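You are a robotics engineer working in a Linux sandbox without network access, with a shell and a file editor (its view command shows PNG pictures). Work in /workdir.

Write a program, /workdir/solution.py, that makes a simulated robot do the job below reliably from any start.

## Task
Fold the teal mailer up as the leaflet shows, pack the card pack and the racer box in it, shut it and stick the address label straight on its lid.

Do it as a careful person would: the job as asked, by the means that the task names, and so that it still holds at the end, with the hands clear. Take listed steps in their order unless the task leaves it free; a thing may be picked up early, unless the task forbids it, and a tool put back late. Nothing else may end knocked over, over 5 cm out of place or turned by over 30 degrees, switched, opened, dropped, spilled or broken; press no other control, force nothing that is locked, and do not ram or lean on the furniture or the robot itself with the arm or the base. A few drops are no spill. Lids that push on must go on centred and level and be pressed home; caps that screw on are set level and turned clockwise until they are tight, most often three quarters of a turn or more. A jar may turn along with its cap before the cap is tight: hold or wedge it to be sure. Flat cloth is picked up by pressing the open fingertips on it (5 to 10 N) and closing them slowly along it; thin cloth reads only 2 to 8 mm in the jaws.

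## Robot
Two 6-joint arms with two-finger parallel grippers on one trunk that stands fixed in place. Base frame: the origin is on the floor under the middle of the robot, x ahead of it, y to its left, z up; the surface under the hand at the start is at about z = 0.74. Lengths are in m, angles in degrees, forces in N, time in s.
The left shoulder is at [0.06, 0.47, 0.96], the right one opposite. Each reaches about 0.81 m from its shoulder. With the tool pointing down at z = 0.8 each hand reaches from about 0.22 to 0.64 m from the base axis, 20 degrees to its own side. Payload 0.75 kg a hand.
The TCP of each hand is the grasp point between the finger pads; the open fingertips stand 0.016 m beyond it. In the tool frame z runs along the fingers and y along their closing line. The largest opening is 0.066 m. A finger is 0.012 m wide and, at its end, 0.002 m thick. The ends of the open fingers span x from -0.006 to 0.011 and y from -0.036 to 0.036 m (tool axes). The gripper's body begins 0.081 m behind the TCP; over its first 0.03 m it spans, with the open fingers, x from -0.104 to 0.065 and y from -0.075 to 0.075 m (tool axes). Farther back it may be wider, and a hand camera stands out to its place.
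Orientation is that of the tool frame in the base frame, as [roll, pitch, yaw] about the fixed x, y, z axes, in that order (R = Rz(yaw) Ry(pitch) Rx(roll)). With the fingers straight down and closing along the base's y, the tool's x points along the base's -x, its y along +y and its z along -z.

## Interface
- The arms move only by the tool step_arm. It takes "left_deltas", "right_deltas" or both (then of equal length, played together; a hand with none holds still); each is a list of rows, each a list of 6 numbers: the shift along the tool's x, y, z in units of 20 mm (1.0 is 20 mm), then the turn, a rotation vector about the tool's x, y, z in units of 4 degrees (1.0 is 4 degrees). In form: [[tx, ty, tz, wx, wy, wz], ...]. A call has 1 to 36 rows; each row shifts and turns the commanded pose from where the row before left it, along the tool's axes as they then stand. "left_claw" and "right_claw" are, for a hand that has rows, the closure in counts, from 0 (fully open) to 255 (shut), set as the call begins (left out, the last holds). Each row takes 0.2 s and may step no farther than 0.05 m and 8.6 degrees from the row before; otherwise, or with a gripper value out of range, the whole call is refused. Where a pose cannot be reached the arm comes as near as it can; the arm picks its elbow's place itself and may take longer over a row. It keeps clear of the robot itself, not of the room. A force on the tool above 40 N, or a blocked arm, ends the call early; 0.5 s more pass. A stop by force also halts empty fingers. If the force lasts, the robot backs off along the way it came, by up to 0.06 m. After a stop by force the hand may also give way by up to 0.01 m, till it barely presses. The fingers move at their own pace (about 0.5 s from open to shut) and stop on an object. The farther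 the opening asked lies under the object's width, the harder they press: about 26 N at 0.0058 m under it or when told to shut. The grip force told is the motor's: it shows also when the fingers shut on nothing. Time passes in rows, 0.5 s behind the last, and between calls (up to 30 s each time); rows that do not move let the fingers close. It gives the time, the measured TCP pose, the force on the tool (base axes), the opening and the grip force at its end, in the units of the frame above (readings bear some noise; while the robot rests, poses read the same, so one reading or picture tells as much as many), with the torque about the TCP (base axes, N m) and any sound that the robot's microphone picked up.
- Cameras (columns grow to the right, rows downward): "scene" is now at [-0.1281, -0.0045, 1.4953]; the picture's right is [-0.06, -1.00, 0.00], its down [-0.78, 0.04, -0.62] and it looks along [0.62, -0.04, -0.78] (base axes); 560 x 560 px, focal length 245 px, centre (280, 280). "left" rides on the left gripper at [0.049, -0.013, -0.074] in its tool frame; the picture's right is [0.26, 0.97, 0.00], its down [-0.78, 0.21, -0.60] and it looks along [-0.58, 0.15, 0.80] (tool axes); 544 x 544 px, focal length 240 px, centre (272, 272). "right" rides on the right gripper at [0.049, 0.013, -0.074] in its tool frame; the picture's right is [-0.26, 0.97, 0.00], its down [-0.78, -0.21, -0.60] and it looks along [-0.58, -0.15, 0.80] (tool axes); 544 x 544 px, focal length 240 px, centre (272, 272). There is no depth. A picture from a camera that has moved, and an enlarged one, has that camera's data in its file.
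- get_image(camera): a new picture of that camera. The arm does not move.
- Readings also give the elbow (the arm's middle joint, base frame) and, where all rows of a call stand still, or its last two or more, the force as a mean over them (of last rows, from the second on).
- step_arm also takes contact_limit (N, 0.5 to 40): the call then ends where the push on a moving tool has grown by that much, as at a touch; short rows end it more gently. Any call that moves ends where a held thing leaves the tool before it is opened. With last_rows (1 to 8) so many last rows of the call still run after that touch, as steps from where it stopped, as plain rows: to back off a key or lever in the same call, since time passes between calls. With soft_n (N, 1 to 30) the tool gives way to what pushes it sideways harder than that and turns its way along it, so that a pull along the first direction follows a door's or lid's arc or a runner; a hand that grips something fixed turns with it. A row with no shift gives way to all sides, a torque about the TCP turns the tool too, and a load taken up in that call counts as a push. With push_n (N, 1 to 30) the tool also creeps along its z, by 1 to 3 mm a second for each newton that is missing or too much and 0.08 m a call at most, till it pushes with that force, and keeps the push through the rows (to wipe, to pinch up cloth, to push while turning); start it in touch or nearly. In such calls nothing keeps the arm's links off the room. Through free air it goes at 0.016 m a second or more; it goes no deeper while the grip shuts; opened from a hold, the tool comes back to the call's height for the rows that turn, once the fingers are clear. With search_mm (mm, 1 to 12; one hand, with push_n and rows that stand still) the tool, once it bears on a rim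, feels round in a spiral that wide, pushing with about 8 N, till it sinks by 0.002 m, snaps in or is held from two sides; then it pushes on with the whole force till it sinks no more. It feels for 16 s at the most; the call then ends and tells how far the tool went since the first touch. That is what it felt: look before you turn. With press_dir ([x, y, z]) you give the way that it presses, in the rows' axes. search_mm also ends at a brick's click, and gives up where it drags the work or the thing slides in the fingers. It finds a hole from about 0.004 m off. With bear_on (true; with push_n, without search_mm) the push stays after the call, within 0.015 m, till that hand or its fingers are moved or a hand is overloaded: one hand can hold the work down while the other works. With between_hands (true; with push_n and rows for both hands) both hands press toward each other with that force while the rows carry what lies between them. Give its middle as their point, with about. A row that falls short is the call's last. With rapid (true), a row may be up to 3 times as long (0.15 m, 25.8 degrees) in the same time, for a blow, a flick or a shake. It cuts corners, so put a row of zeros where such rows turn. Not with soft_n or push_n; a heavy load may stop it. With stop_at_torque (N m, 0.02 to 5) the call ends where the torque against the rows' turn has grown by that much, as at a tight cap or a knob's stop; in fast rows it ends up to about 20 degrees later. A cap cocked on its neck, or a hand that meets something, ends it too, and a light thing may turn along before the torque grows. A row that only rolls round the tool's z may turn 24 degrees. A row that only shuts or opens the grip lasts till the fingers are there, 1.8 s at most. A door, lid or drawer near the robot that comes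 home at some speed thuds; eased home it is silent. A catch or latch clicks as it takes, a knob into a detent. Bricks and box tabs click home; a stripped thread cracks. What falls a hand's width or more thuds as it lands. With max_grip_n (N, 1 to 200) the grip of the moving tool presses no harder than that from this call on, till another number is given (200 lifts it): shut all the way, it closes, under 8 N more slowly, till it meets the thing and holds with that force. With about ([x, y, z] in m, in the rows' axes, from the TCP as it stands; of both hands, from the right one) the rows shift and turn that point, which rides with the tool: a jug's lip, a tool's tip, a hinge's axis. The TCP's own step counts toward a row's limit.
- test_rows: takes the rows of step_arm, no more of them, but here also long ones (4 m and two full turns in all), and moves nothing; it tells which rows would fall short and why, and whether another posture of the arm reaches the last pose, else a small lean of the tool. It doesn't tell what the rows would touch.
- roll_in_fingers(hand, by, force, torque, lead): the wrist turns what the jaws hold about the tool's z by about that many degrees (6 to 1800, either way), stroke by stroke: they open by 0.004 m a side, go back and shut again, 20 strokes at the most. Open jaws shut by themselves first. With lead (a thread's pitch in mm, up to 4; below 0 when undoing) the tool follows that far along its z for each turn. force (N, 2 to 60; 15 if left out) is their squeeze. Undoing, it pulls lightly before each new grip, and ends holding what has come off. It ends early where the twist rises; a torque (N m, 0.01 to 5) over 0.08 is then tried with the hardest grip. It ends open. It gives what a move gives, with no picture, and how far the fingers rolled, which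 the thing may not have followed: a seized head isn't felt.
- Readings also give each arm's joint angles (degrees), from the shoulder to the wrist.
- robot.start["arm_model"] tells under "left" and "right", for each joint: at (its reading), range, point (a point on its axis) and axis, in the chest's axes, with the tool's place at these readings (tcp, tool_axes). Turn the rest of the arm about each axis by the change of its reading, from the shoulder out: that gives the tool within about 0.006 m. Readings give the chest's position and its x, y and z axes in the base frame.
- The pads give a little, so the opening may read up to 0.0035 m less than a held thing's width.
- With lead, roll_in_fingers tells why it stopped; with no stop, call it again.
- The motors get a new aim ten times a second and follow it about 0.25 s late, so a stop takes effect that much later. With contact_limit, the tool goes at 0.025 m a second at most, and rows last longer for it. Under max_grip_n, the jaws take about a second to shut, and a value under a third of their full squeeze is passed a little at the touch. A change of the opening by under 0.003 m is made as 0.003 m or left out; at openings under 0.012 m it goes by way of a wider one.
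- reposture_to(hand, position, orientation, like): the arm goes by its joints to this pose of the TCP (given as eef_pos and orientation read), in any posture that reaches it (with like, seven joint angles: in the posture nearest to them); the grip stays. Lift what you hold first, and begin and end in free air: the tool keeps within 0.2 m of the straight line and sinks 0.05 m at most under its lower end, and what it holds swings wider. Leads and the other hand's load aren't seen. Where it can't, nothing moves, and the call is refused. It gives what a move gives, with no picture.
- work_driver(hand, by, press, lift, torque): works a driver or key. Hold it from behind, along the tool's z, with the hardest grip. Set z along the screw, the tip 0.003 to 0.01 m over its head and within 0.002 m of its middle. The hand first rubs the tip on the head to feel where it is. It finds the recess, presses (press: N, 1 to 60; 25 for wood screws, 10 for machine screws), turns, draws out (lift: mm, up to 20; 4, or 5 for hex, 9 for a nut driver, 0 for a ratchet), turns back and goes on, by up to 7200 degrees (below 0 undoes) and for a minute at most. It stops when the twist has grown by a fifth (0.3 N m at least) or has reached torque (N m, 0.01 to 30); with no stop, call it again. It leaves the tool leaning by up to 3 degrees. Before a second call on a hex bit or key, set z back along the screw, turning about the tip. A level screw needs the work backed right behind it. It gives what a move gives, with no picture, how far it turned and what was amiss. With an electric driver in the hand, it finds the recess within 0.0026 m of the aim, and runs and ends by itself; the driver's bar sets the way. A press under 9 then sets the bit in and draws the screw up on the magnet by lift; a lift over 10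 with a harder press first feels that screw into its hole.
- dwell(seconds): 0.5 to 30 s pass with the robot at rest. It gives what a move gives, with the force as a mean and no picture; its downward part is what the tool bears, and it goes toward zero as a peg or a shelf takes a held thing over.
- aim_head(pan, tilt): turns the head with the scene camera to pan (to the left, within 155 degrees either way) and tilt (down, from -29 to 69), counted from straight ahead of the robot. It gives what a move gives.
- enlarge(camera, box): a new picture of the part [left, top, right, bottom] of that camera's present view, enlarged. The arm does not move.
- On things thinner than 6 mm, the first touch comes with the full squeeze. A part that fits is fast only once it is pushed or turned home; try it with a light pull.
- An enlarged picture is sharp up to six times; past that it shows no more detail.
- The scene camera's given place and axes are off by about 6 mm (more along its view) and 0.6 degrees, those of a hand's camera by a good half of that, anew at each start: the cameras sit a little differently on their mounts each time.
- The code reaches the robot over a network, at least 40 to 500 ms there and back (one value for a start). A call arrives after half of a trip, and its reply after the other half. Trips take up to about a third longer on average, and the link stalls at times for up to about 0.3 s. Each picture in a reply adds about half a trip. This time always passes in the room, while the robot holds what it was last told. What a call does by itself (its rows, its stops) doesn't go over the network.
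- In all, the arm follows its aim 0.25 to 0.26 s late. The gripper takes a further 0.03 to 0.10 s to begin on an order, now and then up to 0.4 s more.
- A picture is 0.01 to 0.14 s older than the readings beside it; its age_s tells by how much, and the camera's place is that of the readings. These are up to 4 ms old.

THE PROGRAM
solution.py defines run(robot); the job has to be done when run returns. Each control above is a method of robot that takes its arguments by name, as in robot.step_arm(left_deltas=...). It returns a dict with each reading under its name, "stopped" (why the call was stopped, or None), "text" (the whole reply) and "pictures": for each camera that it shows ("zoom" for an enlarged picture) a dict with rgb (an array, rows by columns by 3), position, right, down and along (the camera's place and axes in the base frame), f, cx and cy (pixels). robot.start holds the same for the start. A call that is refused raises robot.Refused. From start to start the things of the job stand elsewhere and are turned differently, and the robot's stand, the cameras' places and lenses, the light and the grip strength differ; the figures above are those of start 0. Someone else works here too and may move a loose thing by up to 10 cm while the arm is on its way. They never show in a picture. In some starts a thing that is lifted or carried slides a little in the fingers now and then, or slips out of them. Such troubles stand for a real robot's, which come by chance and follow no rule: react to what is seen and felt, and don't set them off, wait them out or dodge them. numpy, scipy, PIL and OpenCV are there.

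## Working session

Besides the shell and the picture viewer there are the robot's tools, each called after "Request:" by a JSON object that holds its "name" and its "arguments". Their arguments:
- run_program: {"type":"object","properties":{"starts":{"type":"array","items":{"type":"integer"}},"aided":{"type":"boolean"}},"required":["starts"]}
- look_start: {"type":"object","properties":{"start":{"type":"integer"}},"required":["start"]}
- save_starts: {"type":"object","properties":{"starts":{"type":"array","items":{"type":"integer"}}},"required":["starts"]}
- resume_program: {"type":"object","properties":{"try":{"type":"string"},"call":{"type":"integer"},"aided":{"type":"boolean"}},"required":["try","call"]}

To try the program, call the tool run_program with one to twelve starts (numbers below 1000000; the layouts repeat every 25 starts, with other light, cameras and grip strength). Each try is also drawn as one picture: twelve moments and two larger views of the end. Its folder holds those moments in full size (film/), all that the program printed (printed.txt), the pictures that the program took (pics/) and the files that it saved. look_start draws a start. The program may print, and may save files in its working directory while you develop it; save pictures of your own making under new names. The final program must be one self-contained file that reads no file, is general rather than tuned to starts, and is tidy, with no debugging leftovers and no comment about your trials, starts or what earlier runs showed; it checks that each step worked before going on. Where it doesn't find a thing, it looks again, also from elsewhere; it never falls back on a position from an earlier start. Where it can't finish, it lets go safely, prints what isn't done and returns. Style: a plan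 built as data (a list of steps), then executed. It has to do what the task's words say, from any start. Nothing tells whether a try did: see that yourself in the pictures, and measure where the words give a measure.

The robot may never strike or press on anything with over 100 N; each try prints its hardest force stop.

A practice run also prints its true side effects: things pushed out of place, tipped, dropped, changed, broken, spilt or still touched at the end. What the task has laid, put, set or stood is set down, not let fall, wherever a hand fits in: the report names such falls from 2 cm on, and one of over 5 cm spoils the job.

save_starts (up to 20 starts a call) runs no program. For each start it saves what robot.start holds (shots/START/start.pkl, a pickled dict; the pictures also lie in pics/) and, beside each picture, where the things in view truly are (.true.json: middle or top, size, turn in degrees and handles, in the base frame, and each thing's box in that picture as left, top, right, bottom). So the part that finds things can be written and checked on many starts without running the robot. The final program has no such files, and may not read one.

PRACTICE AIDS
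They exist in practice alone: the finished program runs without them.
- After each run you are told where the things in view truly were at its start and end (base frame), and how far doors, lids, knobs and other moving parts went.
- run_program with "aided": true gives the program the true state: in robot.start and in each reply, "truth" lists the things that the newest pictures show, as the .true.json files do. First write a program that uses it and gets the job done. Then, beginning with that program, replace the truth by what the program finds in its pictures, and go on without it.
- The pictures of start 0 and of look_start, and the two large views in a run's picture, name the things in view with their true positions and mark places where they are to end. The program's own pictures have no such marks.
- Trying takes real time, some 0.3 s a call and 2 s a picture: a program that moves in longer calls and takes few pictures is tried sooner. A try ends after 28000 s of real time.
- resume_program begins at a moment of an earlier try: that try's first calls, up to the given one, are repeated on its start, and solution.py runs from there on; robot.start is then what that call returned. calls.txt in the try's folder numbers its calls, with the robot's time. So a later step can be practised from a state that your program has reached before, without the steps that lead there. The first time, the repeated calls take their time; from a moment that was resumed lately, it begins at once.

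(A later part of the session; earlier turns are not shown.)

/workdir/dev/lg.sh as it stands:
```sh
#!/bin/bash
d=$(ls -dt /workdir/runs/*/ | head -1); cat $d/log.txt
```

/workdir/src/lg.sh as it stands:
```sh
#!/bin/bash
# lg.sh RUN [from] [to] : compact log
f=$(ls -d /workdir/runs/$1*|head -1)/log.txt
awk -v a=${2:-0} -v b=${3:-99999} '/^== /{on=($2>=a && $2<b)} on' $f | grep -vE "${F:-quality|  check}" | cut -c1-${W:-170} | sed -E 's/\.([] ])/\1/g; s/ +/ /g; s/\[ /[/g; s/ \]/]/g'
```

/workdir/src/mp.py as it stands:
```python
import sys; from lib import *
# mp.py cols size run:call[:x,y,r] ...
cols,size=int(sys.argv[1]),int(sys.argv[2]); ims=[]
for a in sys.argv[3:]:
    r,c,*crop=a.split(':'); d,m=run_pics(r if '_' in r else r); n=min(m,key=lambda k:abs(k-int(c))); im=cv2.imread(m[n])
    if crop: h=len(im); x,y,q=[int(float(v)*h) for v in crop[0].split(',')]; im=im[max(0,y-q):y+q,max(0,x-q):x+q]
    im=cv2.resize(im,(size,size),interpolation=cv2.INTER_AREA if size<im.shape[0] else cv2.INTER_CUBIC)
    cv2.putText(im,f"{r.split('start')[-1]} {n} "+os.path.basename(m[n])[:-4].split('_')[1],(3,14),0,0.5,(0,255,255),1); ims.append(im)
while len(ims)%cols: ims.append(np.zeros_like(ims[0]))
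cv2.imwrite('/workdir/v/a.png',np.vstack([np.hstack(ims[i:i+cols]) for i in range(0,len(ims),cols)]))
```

```bash
cd /workdir/src; cat s4_job.py | sed -n 420,800p
```

```text
        job.mailer = way[-1]
    rig.move({hand: box_grip(job.mailer, hand, packed)}, force={hand: -12 * EZ * (place is None)})


def let_go(job, hand):
    job.rig.move({hand: job.rig.arm[hand].goal})
    job.rig.grip(hand, 40)
    job.leave(hand, back=80)


def push_flap(job, hand, flap, point, leans, camera, top, rest):
    """Fold an upright flap over with the closed fingers on this point of it. The hand leans as given at 0 and 150 degrees."""
    side, now = SIDE[hand], job.mailer.angles[flap]

    def key(angle, under=4.0):
        lean = [np.interp(angle, (0, 150), row) for row in np.transpose(leans)]
        return angle, point[0], point[1] * side, -under, lean[0], lean[1] * side, camera * side

    job.sweep(hand, flap, [flap], [key(now, 18), *map(key, np.linspace(now, top, 6))], EY, 0, back=70, rest=rest)
    job.sweep(hand, flap, [flap], [key(top), key(100), key(85, 10)], EY, 0, stride=18)
    job.rig.move({hand: drawn_back(job.rig.arm[hand].goal, 80)}, free=True)
    job.mailer = job.mailer.changed(angles={flap: 90})


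def fold_ears(job, hand):
    """Push the ears on one side in. The push is low, so that it hardly tilts the walls."""
    hold_box(job, OTHER[hand])
    for end, leans, camera in (('front', ((-6, 38), (5, 46)), 205), ('back', ((8, 49), (-24, 55)), 190)):
        if job.mailer.angles[f'{hand} {end} ear'] < 76:
            push_flap(job, hand, f'{hand} {end} ear', (73 * END[end], 132), leans, camera, 153, 10)
    job.park(hand)
    let_go(job, OTHER[hand])


def right_back_wall(job, hand):
    """Tip the back wall inwards by a wing till it is all but upright. Any farther, and the side flap would catch the wing."""
    rig, side = job.rig, SIDE[hand]
    job.glance('back wall')
    if job.mailer.angles['back wall'] > 86.5:
        return
    axes = job.axes(10, 45 * side, 180 * side)
    behind = pose(axes, job.mailer.spot(f'{hand} wing', (190, 112 * side, -18)))
    rig.travel({hand: drawn_back(behind, 70)}, {hand: 0})
    for x in (64, 59, 54, 47):
        rig.move({hand: [behind, pose(axes, carry(job.mailer.frame, (x, 112 * side, 135)))]}, stride=8, rest=3)
        rig.move({hand: behind}, stride=12)
        job.mailer.angles['back wall'] = max(job.mailer.angles['back wall'], 86)
        job.glance('back wall')
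        if job.mailer.angles['back wall'] > 86.5:
            break
    rig.move({hand: drawn_back(behind, 70)})


def side_attitude(lean, side):
    """Leans and camera bearing of a hand at a side wall. The steeper it stands, the more it leans away from the lid."""
    return np.interp(lean, (0, 15, 28, 38, 47), (-33, -30, -18, -5, 0)), side * lean, 180 * side


def push_side(job, hand, width, *keys, **options):
    """Each key: three crease angles, the inner fingertip's reach along and gap to the inner wall, the hand's lean."""
    side, creases = SIDE[hand], [f'{hand} {part}' for part in SIDE_PARTS]
    keys = [(*angles, 4, side * (165 + reach), -under, *side_attitude(lean, side)) for *angles, reach, under, lean in keys]
    job.sweep(hand, creases[2], creases, keys, -side * EY, width, **options)


def beside(job, hand, y, z, lean):
    return pose(job.axes(*side_attitude(lean, SIDE[hand])), carry(job.mailer.frame, (4, y * SIDE[hand], z)))


def lift_side(job, hand):
    """Tilt the box till the side flap is clear of the table, get under the flap and lift it."""
    rig, holder = job.rig, OTHER[hand]
    level = box_grip(job.mailer, holder)
    rig.move({holder: raised(about(level[:3, 3], job.mailer.frame[:3, 0], 7 * SIDE[hand]) @ level, 16)}, stride=8, free=True)
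    rig.move({hand: [beside(job, hand, 243, 22, 41), beside(job, hand, 216, 20, 41)]}, stride=15, free=True)
    job.say(hand, 'floor', EZ)  # dev
    rig.move({hand: beside(job, hand, 203, 42, 50), holder: level}, stride=6)
    rig.move({holder: level}, force={holder: -12 * EZ})
    job.say(hand, 'floor', EZ)  # dev


def roll_side(job, hand):
    """Push the lifted side flap up, and then over the ears with the inner finger."""
    rig, inward = job.rig, -SIDE[hand] * job.mailer.frame[:3, 1]
    push_side(job, hand, 0, (12, 18, 8, 47, 3, 50), (30, 20, 12, 45, 3, 52), (60, 22, 16, 44, 3, 50))
    rig.move({hand: shift(*(-OPEN / 2 * cos(50) * inward - OPEN / 2 * sin(50) * EZ)) @ rig.arm[hand].goal})
    rig.grip(hand, OPEN)
    push_side(job, hand, OPEN, (60, 22, 16, 44, 3, 50), (86, 22, 16, 44, 1, 42), (86, 42, 24, 44, 0, 32),
              (86, 62, 34, 44, 0, 24), stride=7)


def catch_side(job, hand):
    """Stand up a side flap that has sprung open. It is pushed by its outer wall, as its other creases are weak by now."""
    side, wall = SIDE[hand], f'{hand} outer wall'
    now = job.mailer.angles[wall]

    def push(width, *keys):
        keys = [(angle, 4, reach * side, -under, *side_attitude(lean, side)) for angle, reach, under, lean in keys]
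        job.sweep(hand, wall, [wall], keys, side * EY, width, stride=8, back=70)

    if now < 28:
        push(0, (10, 175, 7, 40), (15, 144, 7, 40), (50, 144, 2, 48), (88, 144, 2, 48), (40, 144, 2, 48))
        job.rig.move({hand: drawn_back(job.rig.arm[hand].goal, 60)})
    now = np.clip(now, 48, 80) - 8
    push(OPEN, (now, 142, 2, np.interp(now, (40, 88), (56, 35))), (88, 142, 2, 35))


def astride(job, hand, width, level, lean=0):
    """Pose of a hand over a side wall, with its outer finger against the wall."""
    return beside(job, hand, 94.7 - width / 2, level, lean)


def squeeze_side(job, hand):
    """Close hard on the doubled wall, which takes its tabs over the floor, then draw them into their slots with a light grip."""
    job.mailer = job.mailer.changed(angles=dict(zip((f'{hand} {part}' for part in SIDE_PARTS), (88, 70, 20))))
    job.glance()
    rig, inward = job.rig, -SIDE[hand] * job.mailer.frame[:3, 1]
    push_side(job, hand, 56, (86, 62, 34, 44, 0, 24), (88, 76, 46, 44, 0, 17), stride=6)
    push_side(job, hand, 44, (88, 76, 46, 44, 0, 17), (90, 82, 58, 44, 0, 11), stride=6)
    for width, lean in ((30, 8), (18, 4), (12, 3)):
        rig.move({hand: astride(job, hand, width, 16, lean)}, stride=4, width={hand: width}, force={hand: inward - 3 * EZ}, rest=3)
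        job.say(hand, 'floor', SIDE[hand] * EY)  # dev
    rig.grip(hand, 0)
    job.say(hand, 'floor', SIDE[hand] * EY)  # dev
    rig.move({hand: astride(job, hand, 10, 22)}, width={hand: 0}, rest=3, max_grip_n=7)
    job.say(hand, 'floor', SIDE[hand] * EY)  # dev
    rig.move({hand: astride(job, hand, 10, 16)}, stride=3, force={hand: -10 * EZ}, rest=3)
    job.say(hand, 'floor', SIDE[hand] * EY)  # dev
    rig.move({hand: astride(job, hand, 20, 20)}, width={hand: 26}, max_grip_n=200)
    job.say(hand, 'floor', SIDE[hand] * EY)  # dev
    rig.move({hand: [astride(job, hand, 50, 32, 10), astride(job, hand, 44, 52, 26), astride(job, hand, 10, 75, 42)]},
             width={hand: OPEN}, stride=8)
    job.leave(hand, back=80)


def wall_top(job, hand, lean=36):
    """Pose of the closed fingers on top of a side wall, leaning out of the lid's way."""
    side = SIDE[hand]
    return pose(job.axes(-14, lean * side, 180 * side), carry(job.mailer.frame, (0, 89 * side, 69.5)))


def fold_side(job, hand):
    rig, outer = job.rig, job.mailer.angles[f'{hand} outer wall']
    before = rig.clicks - job.clicks[hand] * (outer > 82)
    job.clicks[hand] = 0
    hold_box(job, OTHER[hand])
    right_back_wall(job, hand)
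    if outer < 20 and sum(job.mailer.angles[f'{hand} {part}'] for part in SIDE_PARTS) < 60:
        rig.travel({hand: beside(job, hand, 250, 110, 42)}, {hand: 0})
        lift_side(job, hand)
        roll_side(job, hand)
    else:
        catch_side(job, hand)
    squeeze_side(job, hand)
    let_go(job, OTHER[hand])
    job.clicks[hand] = rig.clicks - before


def press_side(job, hand):
    tip = wall_top(job, hand)
    job.approach(hand, tip, 60, 0)
    job.press(hand, tip, 6)
    job.rig.move({hand: tip}, force={hand: -14 * EZ}, rest=3)
    job.say(hand, 'floor', EZ)  # dev
    job.leave(hand, back=60)
    job.finished.add(f'{hand} side')


# ---------------------------------------------------------------- packing and shutting

BERTHS = {'card pack': -24, 'racer box': 34}


def choose_hold(job, thing, home):
    """A thing's frame, the way round that the hand turns least on its way home, and the hand's pose in that frame."""
    arm = job.rig.arm['left']
    for along in (0, -20):
        hold = pose(attitude(-9, 0, 0), (along, 0, thing.size[2] - 11))
        frames = [frame for frame in (thing.frame, thing.frame @ pose(turn(EZ, 180))) if arm.reaches(frame @ hold)]
        for frame in sorted(frames, key=lambda frame: np.abs(arm.joints_for(frame @ hold) - arm.joints_for(home @ hold)).max()):
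            if job.rig.allows('left', [at_level(frame @ hold, 130), frame @ hold, shift(-8, 0, -5) @ frame @ hold]):
                return frame, hold
    raise Setback('the goods are out of reach')


def pick_up(job, name, home):
    """Take one of the goods by its long sides with the left hand. Returns it and the hand's pose in its frame."""
    rig, arm, thing = job.rig, job.rig.arm['left'], job.find(name)
    thing.frame, hold = choose_hold(job, thing, home)
    inside = job.mailer.holds(thing.middle)
    opening = min(thing.size[1] + (12 if inside else 30), OPEN)
    rig.travel({'left': at_level(thing.frame @ hold, 130)}, {'left': opening})
    rig.move({'left': raised(thing.frame @ hold, 45)}, free=True)
    rig.settle('left')
    thing = job.confirm(name, thing, 'left', (CARD,) if inside else (0, BOARD))
    rig.move({'left': [raised(thing.frame @ hold, 20), thing.frame @ hold]}, stride=8, free=True)
    rig.grip('left', 0, rest=7, max_grip_n=12)
    job.say('left', 'floor', EZ)  # dev
    if abs(arm.width - thing.size[1]) > 7:
        raise Setback(f'the {name} is not in the fingers')
    return thing, hold


def set_down(job, tip, width):
    rig = job.rig
    rig.move({'left': raised(tip, 5)}, stride=12, carrying=True, free=True)
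    rig.settle('left')
    rig.move({'left': tip}, stride=3, force={'left': -2 * EZ}, rest=2)
    job.say('left', 'floor', EZ)  # dev
    rig.grip('left', width + 6, max_grip_n=200)
    rig.move({'left': [raised(tip, 30), at_level(tip, 130)]}, stride=15, free=True)


def pack(job, name):
    """Carry a thing low to the box, over its side wall, and set it down lengthwise towards the lid."""
    rig, arm = job.rig, job.rig.arm['left']
    home = job.mailer.frame @ shift(3, BERTHS[name], CARD)
    thing, hold = pick_up(job, name, home)
    taken, gate = thing.frame @ hold, job.mailer.frame @ shift(-10, 200, 40) @ hold
    try:
        rig.move({'left': raised(taken, 30)}, stride=12, carrying=True, free=True)
        if not job.mailer.holds(thing.middle):
            rig.travel({'left': gate}, stride=25, carrying=True)
            rig.move({'left': [shift(*-50 * home[:3, 1]) @ at_level(gate, 95), at_level(shift(*-13 * home[:3, 0]) @ home @ hold, 95)]},
                     carrying=True, free=True)
        job.check()
        held, seen = fit_edges(Block(arm.tip @ inv(hold), thing.size), rig.picture('left'), np.eye(6)[[0, 2, 4]], vec(20, 6, 8))
        job.seen_thing(name, held, seen, carry(inv(arm.tip @ inv(hold)), held.frame[:3, 3]), gap(held.frame, arm.tip @ inv(hold)))  # dev
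        if seen > 0.5:
            hold = inv(held.frame) @ arm.tip
        rig.move({'left': raised(home @ hold, arm.tip[2, 3] - (home @ hold)[2, 3])}, stride=10, carrying=True, free=True)
        set_down(job, home @ hold, thing.size[1])
    except Setback:
        if abs(arm.width - thing.size[1]) < 7 and arm.asked < 1:
            rig.move({'left': at_level(arm.tip, 100)}, stride=12)
            rig.travel({'left': at_level(taken, 100)})
            set_down(job, taken, thing.size[1])
        raise
    job.goods[name] = Block(home, thing.size)
    rig.move({'left': at_level(gate, 150)}, free=True)
    job.park('left')


def is_packed(job, attempts, name):
    """Whether a thing lies on the floor of the box in its own half, clear of where the lid's flaps go in."""
    if name not in job.goods:
        return False
    x, y, z = carry(inv(job.mailer.frame), job.find(name).corners()).T
    return z.min() < 8 and abs(x.mean()) < 25 and np.abs(y).max() < 76 and abs(y.mean() - BERTHS[name]) < 8 + 3 * attempts


def crease_tuck(job, angle, seconds):
    """Pinch the tuck flap from the side and fold it well over."""
    rig, now = job.rig, job.mailer.angles['tuck flap']

    def grip(angle):
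        return on_panel(job.mailer.changed(angles={'tuck flap': angle}), 'tuck flap', (267, 58, CARD / 2), 70, 0, -1)

    hold_box(job, 'right', packed=True)
    rig.travel({'left': drawn_back(grip(now), 90)}, {'left': 44})
    rig.move({'left': grip(now)}, stride=15, free=True)
    rig.grip('left', 0)
    rig.move({'left': list(map(grip, np.linspace(now, angle, 16)[1:]))}, stride=10)
    rig.call('dwell', seconds=seconds)
    job.say('left', 'tuck flap', EZ)  # dev
    rig.move({'left': list(map(grip, np.linspace(angle, angle - 55, 7)[1:]))}, stride=15)
    rig.grip('left', 30)
    job.leave('left', back=90)
    let_go(job, 'right')


def start_wing(job, hand):
    """Pinch a wing and turn it forwards. A mere push would only shut the lid."""
    rig, side, wing = job.rig, SIDE[hand], f'{hand} wing'
    now = job.mailer.angles[wing]

    def grip(angle):
        tip = on_panel(job.mailer.changed(angles={wing: angle}), wing, (178, 125 * side, CARD / 2), 35 * side, 0, side)
        return about(tip[:3, 3], EZ, -0.12 * angle * side) @ tip

    rig.travel({hand: drawn_back(grip(now), 80)}, {hand: 44})
    rig.move({hand: grip(now)}, stride=15, free=True)
    rig.grip(hand, 0)
    rig.move({hand: list(map(grip, np.linspace(now, 95, 12)[1:]))}, stride=10, rest=8)
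    job.say(hand, wing, EZ)  # dev
    rig.move({hand: list(map(grip, np.linspace(95, 45, 6)[1:]))}, stride=15)
    rig.grip(hand, 36)
    rig.move({hand: drawn_back(grip(45), 70)}, free=True)
    job.say(hand, wing, EZ)  # dev
    job.mailer = job.mailer.changed(angles={wing: 45})


def crease_wing(job, hand, opening):
    """Wipe a wing over with one finger while the other passes behind the lid, and squeeze the two together."""
    rig, side, wing = job.rig, SIDE[hand], f'{hand} wing'
    axes, ahead, now = job.axes(0, 68 * side, 90 * side), -job.mailer.frame[:3, 0], job.mailer.angles[wing]

    def wiping(angle, under=1.0, width=OPEN):
        return finger(axes, job.mailer.changed(angles={wing: angle}).spot(wing, (174, 124 * side, -under)), ahead, width)

    def around(level):
        return pose(axes, job.mailer.spot('lid', (174, 22 * side, level)))

    rig.travel({hand: drawn_back(wiping(now, 16), 60)}, {hand: OPEN})
    rig.move({hand: wiping(now, 16)}, stride=15, free=True)
    inward = {hand: -4 * side * job.mailer.frame[:3, 1]}
    rig.move({hand: list(map(wiping, np.linspace(now, 125, 7)))}, stride=8, force=inward)
    rig.move({hand: wiping(142, 1, 34)}, width={hand: 34}, force=inward, rest=2)
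    job.say(hand, wing, ahead)  # dev
    rig.move({hand: around(opening / 2)}, width={hand: opening}, stride=6, force=inward, rest=15)
    job.say(hand, wing, ahead)  # dev
    for width in (40, 54, OPEN):
        rig.move({hand: around(width / 2 + 2)}, width={hand: width}, stride=6)
    rig.move({hand: drawn_back(around(OPEN / 2 + 2), 120)}, stride=15, free=True)
    job.say(hand, wing, ahead)  # dev
    job.mailer = job.mailer.changed(angles={wing: 92})


def fold_wing(job, hand):
    hold_box(job, OTHER[hand], packed=True)
    if job.mailer.angles[f'{hand} wing'] < 40:
        start_wing(job, hand)
    crease_wing(job, hand, 25)
    job.park(hand)
    let_go(job, OTHER[hand])


def shut_lid(job):
    """With one finger on the lid and one on the tuck flap, lead the flap in behind the front wall. Then press the lid home."""
    rig = job.rig

    def axes(lean):
        return job.mailer.frame[:3, :3] @ turn(EY, lean) @ attitude(0, 20, 90)

    def astride(angle):
        folded, slant = job.mailer.changed(angles={'lid': angle, 'tuck flap': 113}), np.interp(angle, (0, 68), (8, 42))
        reach = 38 * cos(slant) / sin(113)
        front = folded.spot('tuck flap', (231.4 + reach, 30, 0))
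        rear = folded.spot('lid', (231.4 - 38 * sin(slant) + reach * cos(113), 30, 0))
        return pose(axes(slant - angle), (front + rear) / 2)

    def behind(angle, lean, width):
        spot = job.mailer.changed(angles={'lid': angle}).spot('lid', (196, 30, 0))
        return finger(axes(lean), spot, job.mailer.frame[:3, 0], width)

    def on_tuck(tuck, angle):
        spot = job.mailer.changed(angles={'tuck flap': tuck, 'lid': angle}).spot('tuck flap', (273.5, 30, 0))
        return finger(axes(8 - lid), spot, -job.mailer.frame[:3, 0], 54)

    now = job.mailer.angles['tuck flap'], job.mailer.angles['lid']
    lid = max(now[1], 0)
    first = on_tuck(*now)
    above = drawn_back(about(first[:3, 3], job.mailer.frame[:3, 0], -12) @ first, 48)
    rig.travel({'right': drawn_back(wall_top(job, 'right'), 60), 'left': above}, {'right': 0, 'left': 54})
    job.check()
    job.press('right', wall_top(job, 'right'), 10)
    rig.move({'left': raised(first, 5)}, free=True)
    rig.settle('left')
    rig.move({'left': [on_tuck(*angles) for angles in np.linspace(now, (110, lid), 7)]}, stride=6, force={'left': -6 * EZ}, rest=2)
    rig.insist('left', -6 * EZ, 18)
    job.say('left', 'floor', EZ)  # dev
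    rig.move({'left': astride(lid)}, width={'left': 41}, force={'left': -6 * EZ}, rest=3)
    job.say('left', 'floor', EZ)  # dev
    rig.move({'left': list(map(astride, np.linspace(lid, 50, 10)[1:]))}, stride=7, force={'left': -4 * EZ}, rest=2)
    push = rig.insist('left', -4 * EZ, 14)
    job.say('left', 'floor', EZ)  # dev
    rig.move({'left': list(map(astride, np.linspace(50, 68, 5)[1:]))}, stride=5, force={'left': push}, rest=2)
    rig.insist('left', push, 14)
    job.say('left', 'floor', EZ)  # dev
    rig.move({'left': behind(69, -12, 44)}, width={'left': 47}, stride=5, force={'left': -6 * EZ})
    job.say('left', 'floor', EZ)  # dev
    rig.move({'left': [behind(angle, 8, 47) for angle in (72, 78, 84, 90)]}, stride=5, force={'left': -8 * EZ})
    job.say('left', 'floor', EZ)  # dev
    rig.move({'left': behind(90, 8, 47)}, force={'left': -12 * EZ})
    rig.call('dwell', seconds=20)
    job.say('left', 'floor', EZ)  # dev
    rig.move({'left': behind(90, 8, 47)})
    rig.move({'left': behind(78, 8, 47)}, stride=2)
    job.say('left', 'floor', EZ)  # dev
    job.leave('left', 'right', back=80)
```

```bash
cd /workdir/src; ls /workdir/runs/091*55*/ ; F="quality" ./lg.sh 091_start55 800 900 | head -90; sed -n 825,865p /workdir/runs/091*start55/calls.txt | cut -c1-200
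```

```text
calls.txt
ck_0.pkl
ck_105.pkl
ck_133.pkl
ck_153.pkl
ck_169.pkl
ck_202.pkl
ck_217.pkl
ck_231.pkl
ck_246.pkl
ck_280.pkl
ck_307.pkl
ck_32.pkl
ck_321.pkl
ck_348.pkl
ck_409.pkl
ck_450.pkl
ck_463.pkl
ck_480.pkl
ck_506.pkl
ck_56.pkl
ck_564.pkl
ck_579.pkl
ck_596.pkl
ck_62.pkl
ck_630.pkl
ck_664.pkl
ck_690.pkl
ck_728.pkl
ck_74.pkl
ck_763.pkl
ck_8.pkl
ck_809.pkl
ck_829.pkl
ck_858.pkl
ck_862.pkl
ck_872.pkl
ck_89.pkl
ck_892.pkl
film
film.png
log.txt
look_105.pkl
look_133.pkl
look_153.pkl
look_169.pkl
look_202.pkl
look_217.pkl
look_231.pkl
look_246.pkl
look_280.pkl
look_307.pkl
look_321.pkl
look_348.pkl
look_409.pkl
look_450.pkl
look_463.pkl
look_480.pkl
look_506.pkl
look_564.pkl
look_579.pkl
look_596.pkl
look_62.pkl
look_627.pkl
look_661.pkl
look_690.pkl
look_728.pkl
look_74.pkl
look_763.pkl
look_808.pkl
look_857.pkl
look_89.pkl
look_902.pkl
pics
printed.txt
solution.py
== 809 t1379 r1779 take the label off its feeder #0.0
 thing 811 addre [233 -385 815] -23 err [3.3 0.1 0] 0.2
NOTE 813 every row is in reach : 
pinch 1 False [19, -16]
 thing 817 addre [232 -384 815] -23 err [2.8 1.2 0] -0.2 0.94
 snap 819 [0.227, -0.384, 0.815] -113.0 0 [207 -368 810] [5 7 -5]
 snap 824 [0.225, -0.386, 0.826] -117.0 0 [207 -359 819] [-6 -9 10]
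 snap 827 [0.224, -0.376, 0.915] -135.0 57 [206 -363 935] [1 -0 -6]
== 829 t1412 r1819 lay the label on the lid #0.0
 thing 833 addre [395 -16 888] -6 err [-2.5 0.9 4.1] 2.8 0.83 [-0.28 -0.81 -0.01] [2.5 -4.31 -7]
 thing 838 addre [395 -15 887] 0 err [-2.3 2.1 3.4] 0.8 0.85 [0.13 0.43 0] [-0.09 -0.47 0.74]
 check 0.9 0.1 75 71
 snap 845 [0.395, 0.001, 0.813] 86.0 5 [429 -12 811] [-4 -3 6]
 jump 855 teal mailer [45 -161 0] -9 tilt 0
 jump 856 card pack [34 -166 0] -6 tilt 0
look 857 [443 -145 -11] [4 1 0] l=88/76 tf=88/100 low=90 lw=90 row=88 rw=90
 thing 858 addre [464 -167 808] -11 err [20.1 -5.1 -13.5] 1.0 0.57
== 858 t1453 r1896 take the label off its feeder #0.0
 thing 860 addre [613 70 815] -176 err [168.3 232.3 -6] 16.3
SETBACK the label is out of reach
== 862 t1457 r1898 take the label off its feeder #1.0
 thing 864 addre [229 -237 815] -87 err [-214.9 -75.2 -6] -75.4
NOTE 866 every row is in reach : 
pinch 1 False [32, -19]
 thing 869 addre [229 -231 815] -86 err [-215.6 -68.9 -6] -74.5 0.29
 thing 869 addre [229 -238 815] -83 err [-215.3 -75.4 -6] -70.8 -0.03
SETBACK the address label has been moved
== 872 t1472 r1910 take the label off its feeder #1.25
 thing 874 addre [230 -237 815] -89 err [-214.7 -74.3 -6] -77.2
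NOTE 876 every row is in reach : 
pinch 1 False [33, -18]
 thing 881 addre [222 -229 815] -88 err [-222.2 -66.7 -6] -75.6 0.28
 thing 881 addre [229 -236 815] -85 err [-215.4 -74.3 -6] -72.6 -0.03
 snap 883 [0.44, -0.163, 0.821] 78.0 14 [233 -207 811] [8 6 -5]
 snap 888 [0.44, -0.163, 0.821] 78.0 14 [246 -205 818] [-7 -5 2]
 snap 891 [0.44, -0.163, 0.821] 78.0 14 [238 -205 935] [-1 1 -7]
== 892 t1500 r1933 lay the label on the lid #1.0
 thing 896 addre [393 -148 881] -9 err [-51.2 13.9 60.2] 3.4 0.82 [-48.44 18.78 0.14] [22.67 16.46 3.69]
SETBACK the label is not in the fingers
look 902 [443 -145 -11] [4 1 -0] l=90/76 tf=87/100 low=90 lw=90 row=88 rw=90
 thing 903 addre [464 -167 808] -11 err [20.1 -5.2 -13.5] 1.0 0.57
GAVE UP dev limit
825 1399.8 s step_arm
826 1402.0 s step_arm
827 1402.1 s enlarge
828 1410.0 s step_arm
829 1412.0 s step_arm
830 1413.6 s reposture_to
831 1415.6 s step_arm
832 1416.6 s step_arm
833 1416.7 s enlarge
834 1418.1 s step_arm
835 1419.1 s step_arm
836 1420.1 s step_arm
837 1421.1 s step_arm
838 1421.2 s enlarge
839 1421.5 s enlarge
840 1423.0 s step_arm
841 1424.0 s step_arm
842 1425.0 s step_arm
843 1426.1 s step_arm
844 1428.9 s step_arm
845 1429.0 s enlarge
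846 1434.7 s step_arm
847 1436.1 s step_arm
848 1437.1 s step_arm
849 1438.5 s step_arm
850 1439.7 s step_arm
851 1441.2 s step_arm
852 1443.6 s step_arm
853 1446.8 s step_arm
854 1453.1 s step_arm
855 1453.2 s enlarge
856 1453.4 s get_image
857 1453.5 s get_image
858 1454.4 s enlarge
859 1454.6 s get_image
860 1454.9 s enlarge
861 1456.1 s step_arm
862 1457.1 s step_arm
863 1457.2 s get_image
864 1457.4 s enlarge
865 1459.4 s reposture_to
```

```bash
cd /workdir/src; ls /workdir/runs/091*55*/pics | tail -30; ls /workdir/runs/091*55*/film; python3 mp.py 3 520 091_55:833 091_55:839 091_55:845 091_55:855 091_55:856 091_55:857; cat d0_dev.py
```

```text
919_zoom.json
919_zoom.png
922_scene.json
922_scene.png
923_zoom.json
923_zoom.png
928_right.json
928_right.png
932_scene.json
932_scene.png
933_zoom.json
933_zoom.png
940_right.json
940_right.png
942_zoom.json
942_zoom.png
947_zoom.json
947_zoom.png
950_zoom.json
950_zoom.png
955_zoom.json
955_zoom.png
959_zoom.json
959_zoom.png
960_left.json
960_left.png
961_right.json
961_right.png
962_zoom.json
962_zoom.png
00_0s.png
01_55s.png
02_109s.png
03_179s.png
04_285s.png
05_437s.png
06_614s.png
07_804s.png
08_991s.png
09_1227s.png
10_1453s.png
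11_1514s.png


# ---- dev layer
import pickle, os, time
np.set_printoptions(precision=2, suppress=True, linewidth=220)
LOG = open('log.txt', 'w') if not os.environ.get('OFFLINE') else None
def note(*a): print(*a, file=LOG, flush=True)
def short(n): return ''.join(x[0] for x in n.split())
class Spy:
    def __init__(s, robot, n=0):
        s._r = robot; s.start = robot.start; s.Refused = robot.Refused; s.n = n; s.truth = {}; s.now = {}; s.fresh = set(); s.eat(robot.start); s.last = robot.start
    def eat(s, r):
        if r.get('truth'):
            s.now = {x['name'].replace('teal mailer ', '').replace('lid wing', 'wing'): x for x in r['truth']}
            for k, x in s.now.items():
                if k in s.truth and k not in PANELS and 'centre' in x and 'centre' in s.truth[k]:
                    d = (vec(*x['centre']) - s.truth[k]['centre']) * 1000
                    if norm(d) > 15 and k != LABEL: note('   jump', s.n, k, d.round(), round(x.get('yaw', 0) - s.truth[k].get('yaw', 0)), 'tilt', x.get('tilt'))
            s.truth.update(s.now); s.fresh |= set(s.now)
    def __getattr__(s, k):
        f = getattr(s._r, k)
        def g(**a):
            s.n += 1; r = f(**a); s.eat(r); s.last = r if 'clock' in r and 'left_eef_pos' in r else s.last
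            if r.get('stopped'): note('STOP', s.n, r['stopped'][:110])
            for kk, v in r.items():
                if not ('times; it has' in kk or kk.startswith(('left_', 'right_', 'chest', 'head', 'left joints', 'right joints', 'stopped')) or kk in ('text', 'clock', 'truth', 'pictures', 'arm_model', 'stops so far', 'taken')): note('NOTE', s.n, kk, ':', v)
            return r
        return g
    def angles(s):
        return ' '.join(f"{short(k)}={x['now']:.0f}" for k, x in s.now.items() if 'now' in x and abs(x['now']) > 1.5)
    def mailer(s):
        m = s.truth['teal mailer']
        return Mailer(m['centre'][0] * 1000, m['centre'][1] * 1000, m['yaw'] + 90, {k: x['now'] for k, x in s.truth.items() if k in PANELS and 'now' in x})
def true_things(t):
    out = {}
    for n, extra in (('card pack', 90), ('racer box', 0), (LABEL, 90)):
        if n in t: x = t[n]; out[n] = Block(on_table(x['centre'][0] * 1000, x['centre'][1] * 1000, x['yaw'] + extra, x['centre'][2] * 1000 - SIZES[n][2] / 2 - TABLE), SIZES[n])
    return out
KINDS = (Arm, Rig, Mailer, Job, Block, Picture, Pinch)
def plain(o):
    if isinstance(o, Picture): return ('@', 'Picture', dict(camera=o.camera, focal=o.focal, centre=o.centre, rgb=[0] * len(o.rgb)))
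    if isinstance(o, KINDS): return ('@', type(o).__name__, plain({k: v for k, v in o.__dict__.items() if k != 'robot'}))
    if isinstance(o, dict): return {k: plain(v) for k, v in o.items()}
    return o
def full(o):
    if isinstance(o, tuple) and len(o) == 3 and isinstance(o[0], str) and o[0] == '@':
        x = object.__new__(globals()[o[1]]); x.__dict__.update(full(o[2])); return x
    if isinstance(o, dict): return {k: full(v) for k, v in o.items()}
    return o
def save(job):
    r = job.rig.robot; pickle.dump((plain(job), r.n, r.truth), open(f'ck_{r.n}.pkl', 'wb'))
def restore(blob, robot):
    j, n, truth = pickle.loads(blob); job = full(j); job.rig.robot = None
    for a in job.rig.arm.values(): a.__dict__.setdefault('bias', np.zeros(6)); a.__dict__.setdefault('push', np.zeros(3))
    job.rig.__dict__.setdefault('stopped', []); job.__dict__.setdefault('finger_room', 6.0); job.__dict__.setdefault('doubted', None); job.__dict__.setdefault('feeder_yaw', job.label and yaw_of(job.label.frame))
    if robot is not None:
        job.rig.robot = Spy(robot, n); job.rig.robot.truth = truth | job.rig.robot.truth
    return job
def guarded(f):
    def run(robot):
        try: f(restore(CK, robot) if CK else Job(Spy(robot)))
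        except Exception:
            import traceback; note("\n".join(l[:170] for l in traceback.format_exc().splitlines() if "^^" not in l and "~~" not in l)[-900:])
    return run
COUNT = {}; MOST = [5]; SNAP = [False]; UNTIL = [99]; T0 = time.time()
def _snap(job, h, X=None, span=220):
    job.rig.close_up(job.rig.arm[h].tip[:3, 3] if X is None else X, span); R = job.rig.robot
    if X is None and LABEL in R.now: L = R.now[LABEL]; note('  snap', R.n, *[L.get(k) for k in ('centre', 'yaw', 'tilt')], job.rig.arm[h].tip[:3, 3].round(), job.rig.arm[h].force.round())
def _say(job, h='right', panel='floor', outward=EZ):
    R = job.rig.robot; a = job.rig.arm[h]
    if SNAP[0]:
        job.snap(h, carry(job.mailer.frame, (0, 0, 60)), 420); m = R.mailer(); t = a.tip; t = t @ shift(0, np.sign(t[:3, 1] @ outward) * a.width / 2, 0)
        note('  say', R.n, f"{R.angles()} at {(m.place).round()} tip {carry(inv(m.frames()[list(PANELS).index(panel)]),t[:3,3]).round(1)} F {a.force.round()} w {a.width:.1f}")
def _begin(job, step, attempts):
    R = job.rig.robot; COUNT[step.name] = COUNT.get(step.name, 0) + 1
    if COUNT[step.name] > (MOST[0] if 'slide' not in step.name else 12): raise Stuck('dev limit')
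    save(job); note(f'== {R.n} t{R.last.get("clock"):.0f} r{time.time()-T0:.0f} {step.name} #{attempts}')
def _seen(job, pictures, m):
    R = job.rig.robot
    if pictures: pickle.dump(dict(cams=[p.camera for p in pictures], job=plain(job), seen=m and plain(m), truth=R.truth), open(f'look_{R.n}.pkl', 'wb'))
    if m is None: return
    t = R.mailer() if 'teal mailer' in R.truth else m
    note('look' if pictures else ' glance', R.n, m.place.round(), (m.place - t.place).round(), ' '.join(f"{short(k)}={v:.0f}" + (f"/{t.angles[k]:.0f}" if k in R.fresh and abs(v - t.angles[k]) > 2.5 else '' if k in R.fresh else '?') for k, v in m.angles.items() if (abs(v) > 4 or abs(t.angles[k]) > 4) and (v != 90 or k in R.fresh and abs(t.angles[k] - 90) > 5)))
    R.fresh = set()
def _seen_thing(job, name, b, *more):
    R = job.rig.robot; t = true_things(R.truth).get(name, b); drift = (job.mailer.place - R.mailer().place) if 'teal mailer' in R.truth else vec(0, 0, 0)
    note('  thing', R.n, name[:5], b.frame[:3, 3].round(), round(yaw_of(b.frame)), 'err', ((b.frame - t.frame)[:3, 3] - (*drift[:2], 0)).round(1), round(wrap(yaw_of(b.frame) - yaw_of(t.frame) - drift[2], 180), 1), *[np.round(x, 2) for x in more])
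Job.say, Job.snap, Job.begin, Job.seen, Job.seen_thing = _say, _snap, _begin, _seen, _seen_thing
@guarded
def run(job):
    plan = build_plan()
    for job.index in range(getattr(job, 'index', 0), min(len(plan), UNTIL[0])):
        try: achieve(job, plan[job.index])
        except (Setback, Stuck) as trouble:
            note('GAVE UP', trouble); let_go_of_all(job); return
    save(job); note('DONE', job.rig.robot.n, job.rig.robot.last.get('clock'), round(time.time() - T0))
```

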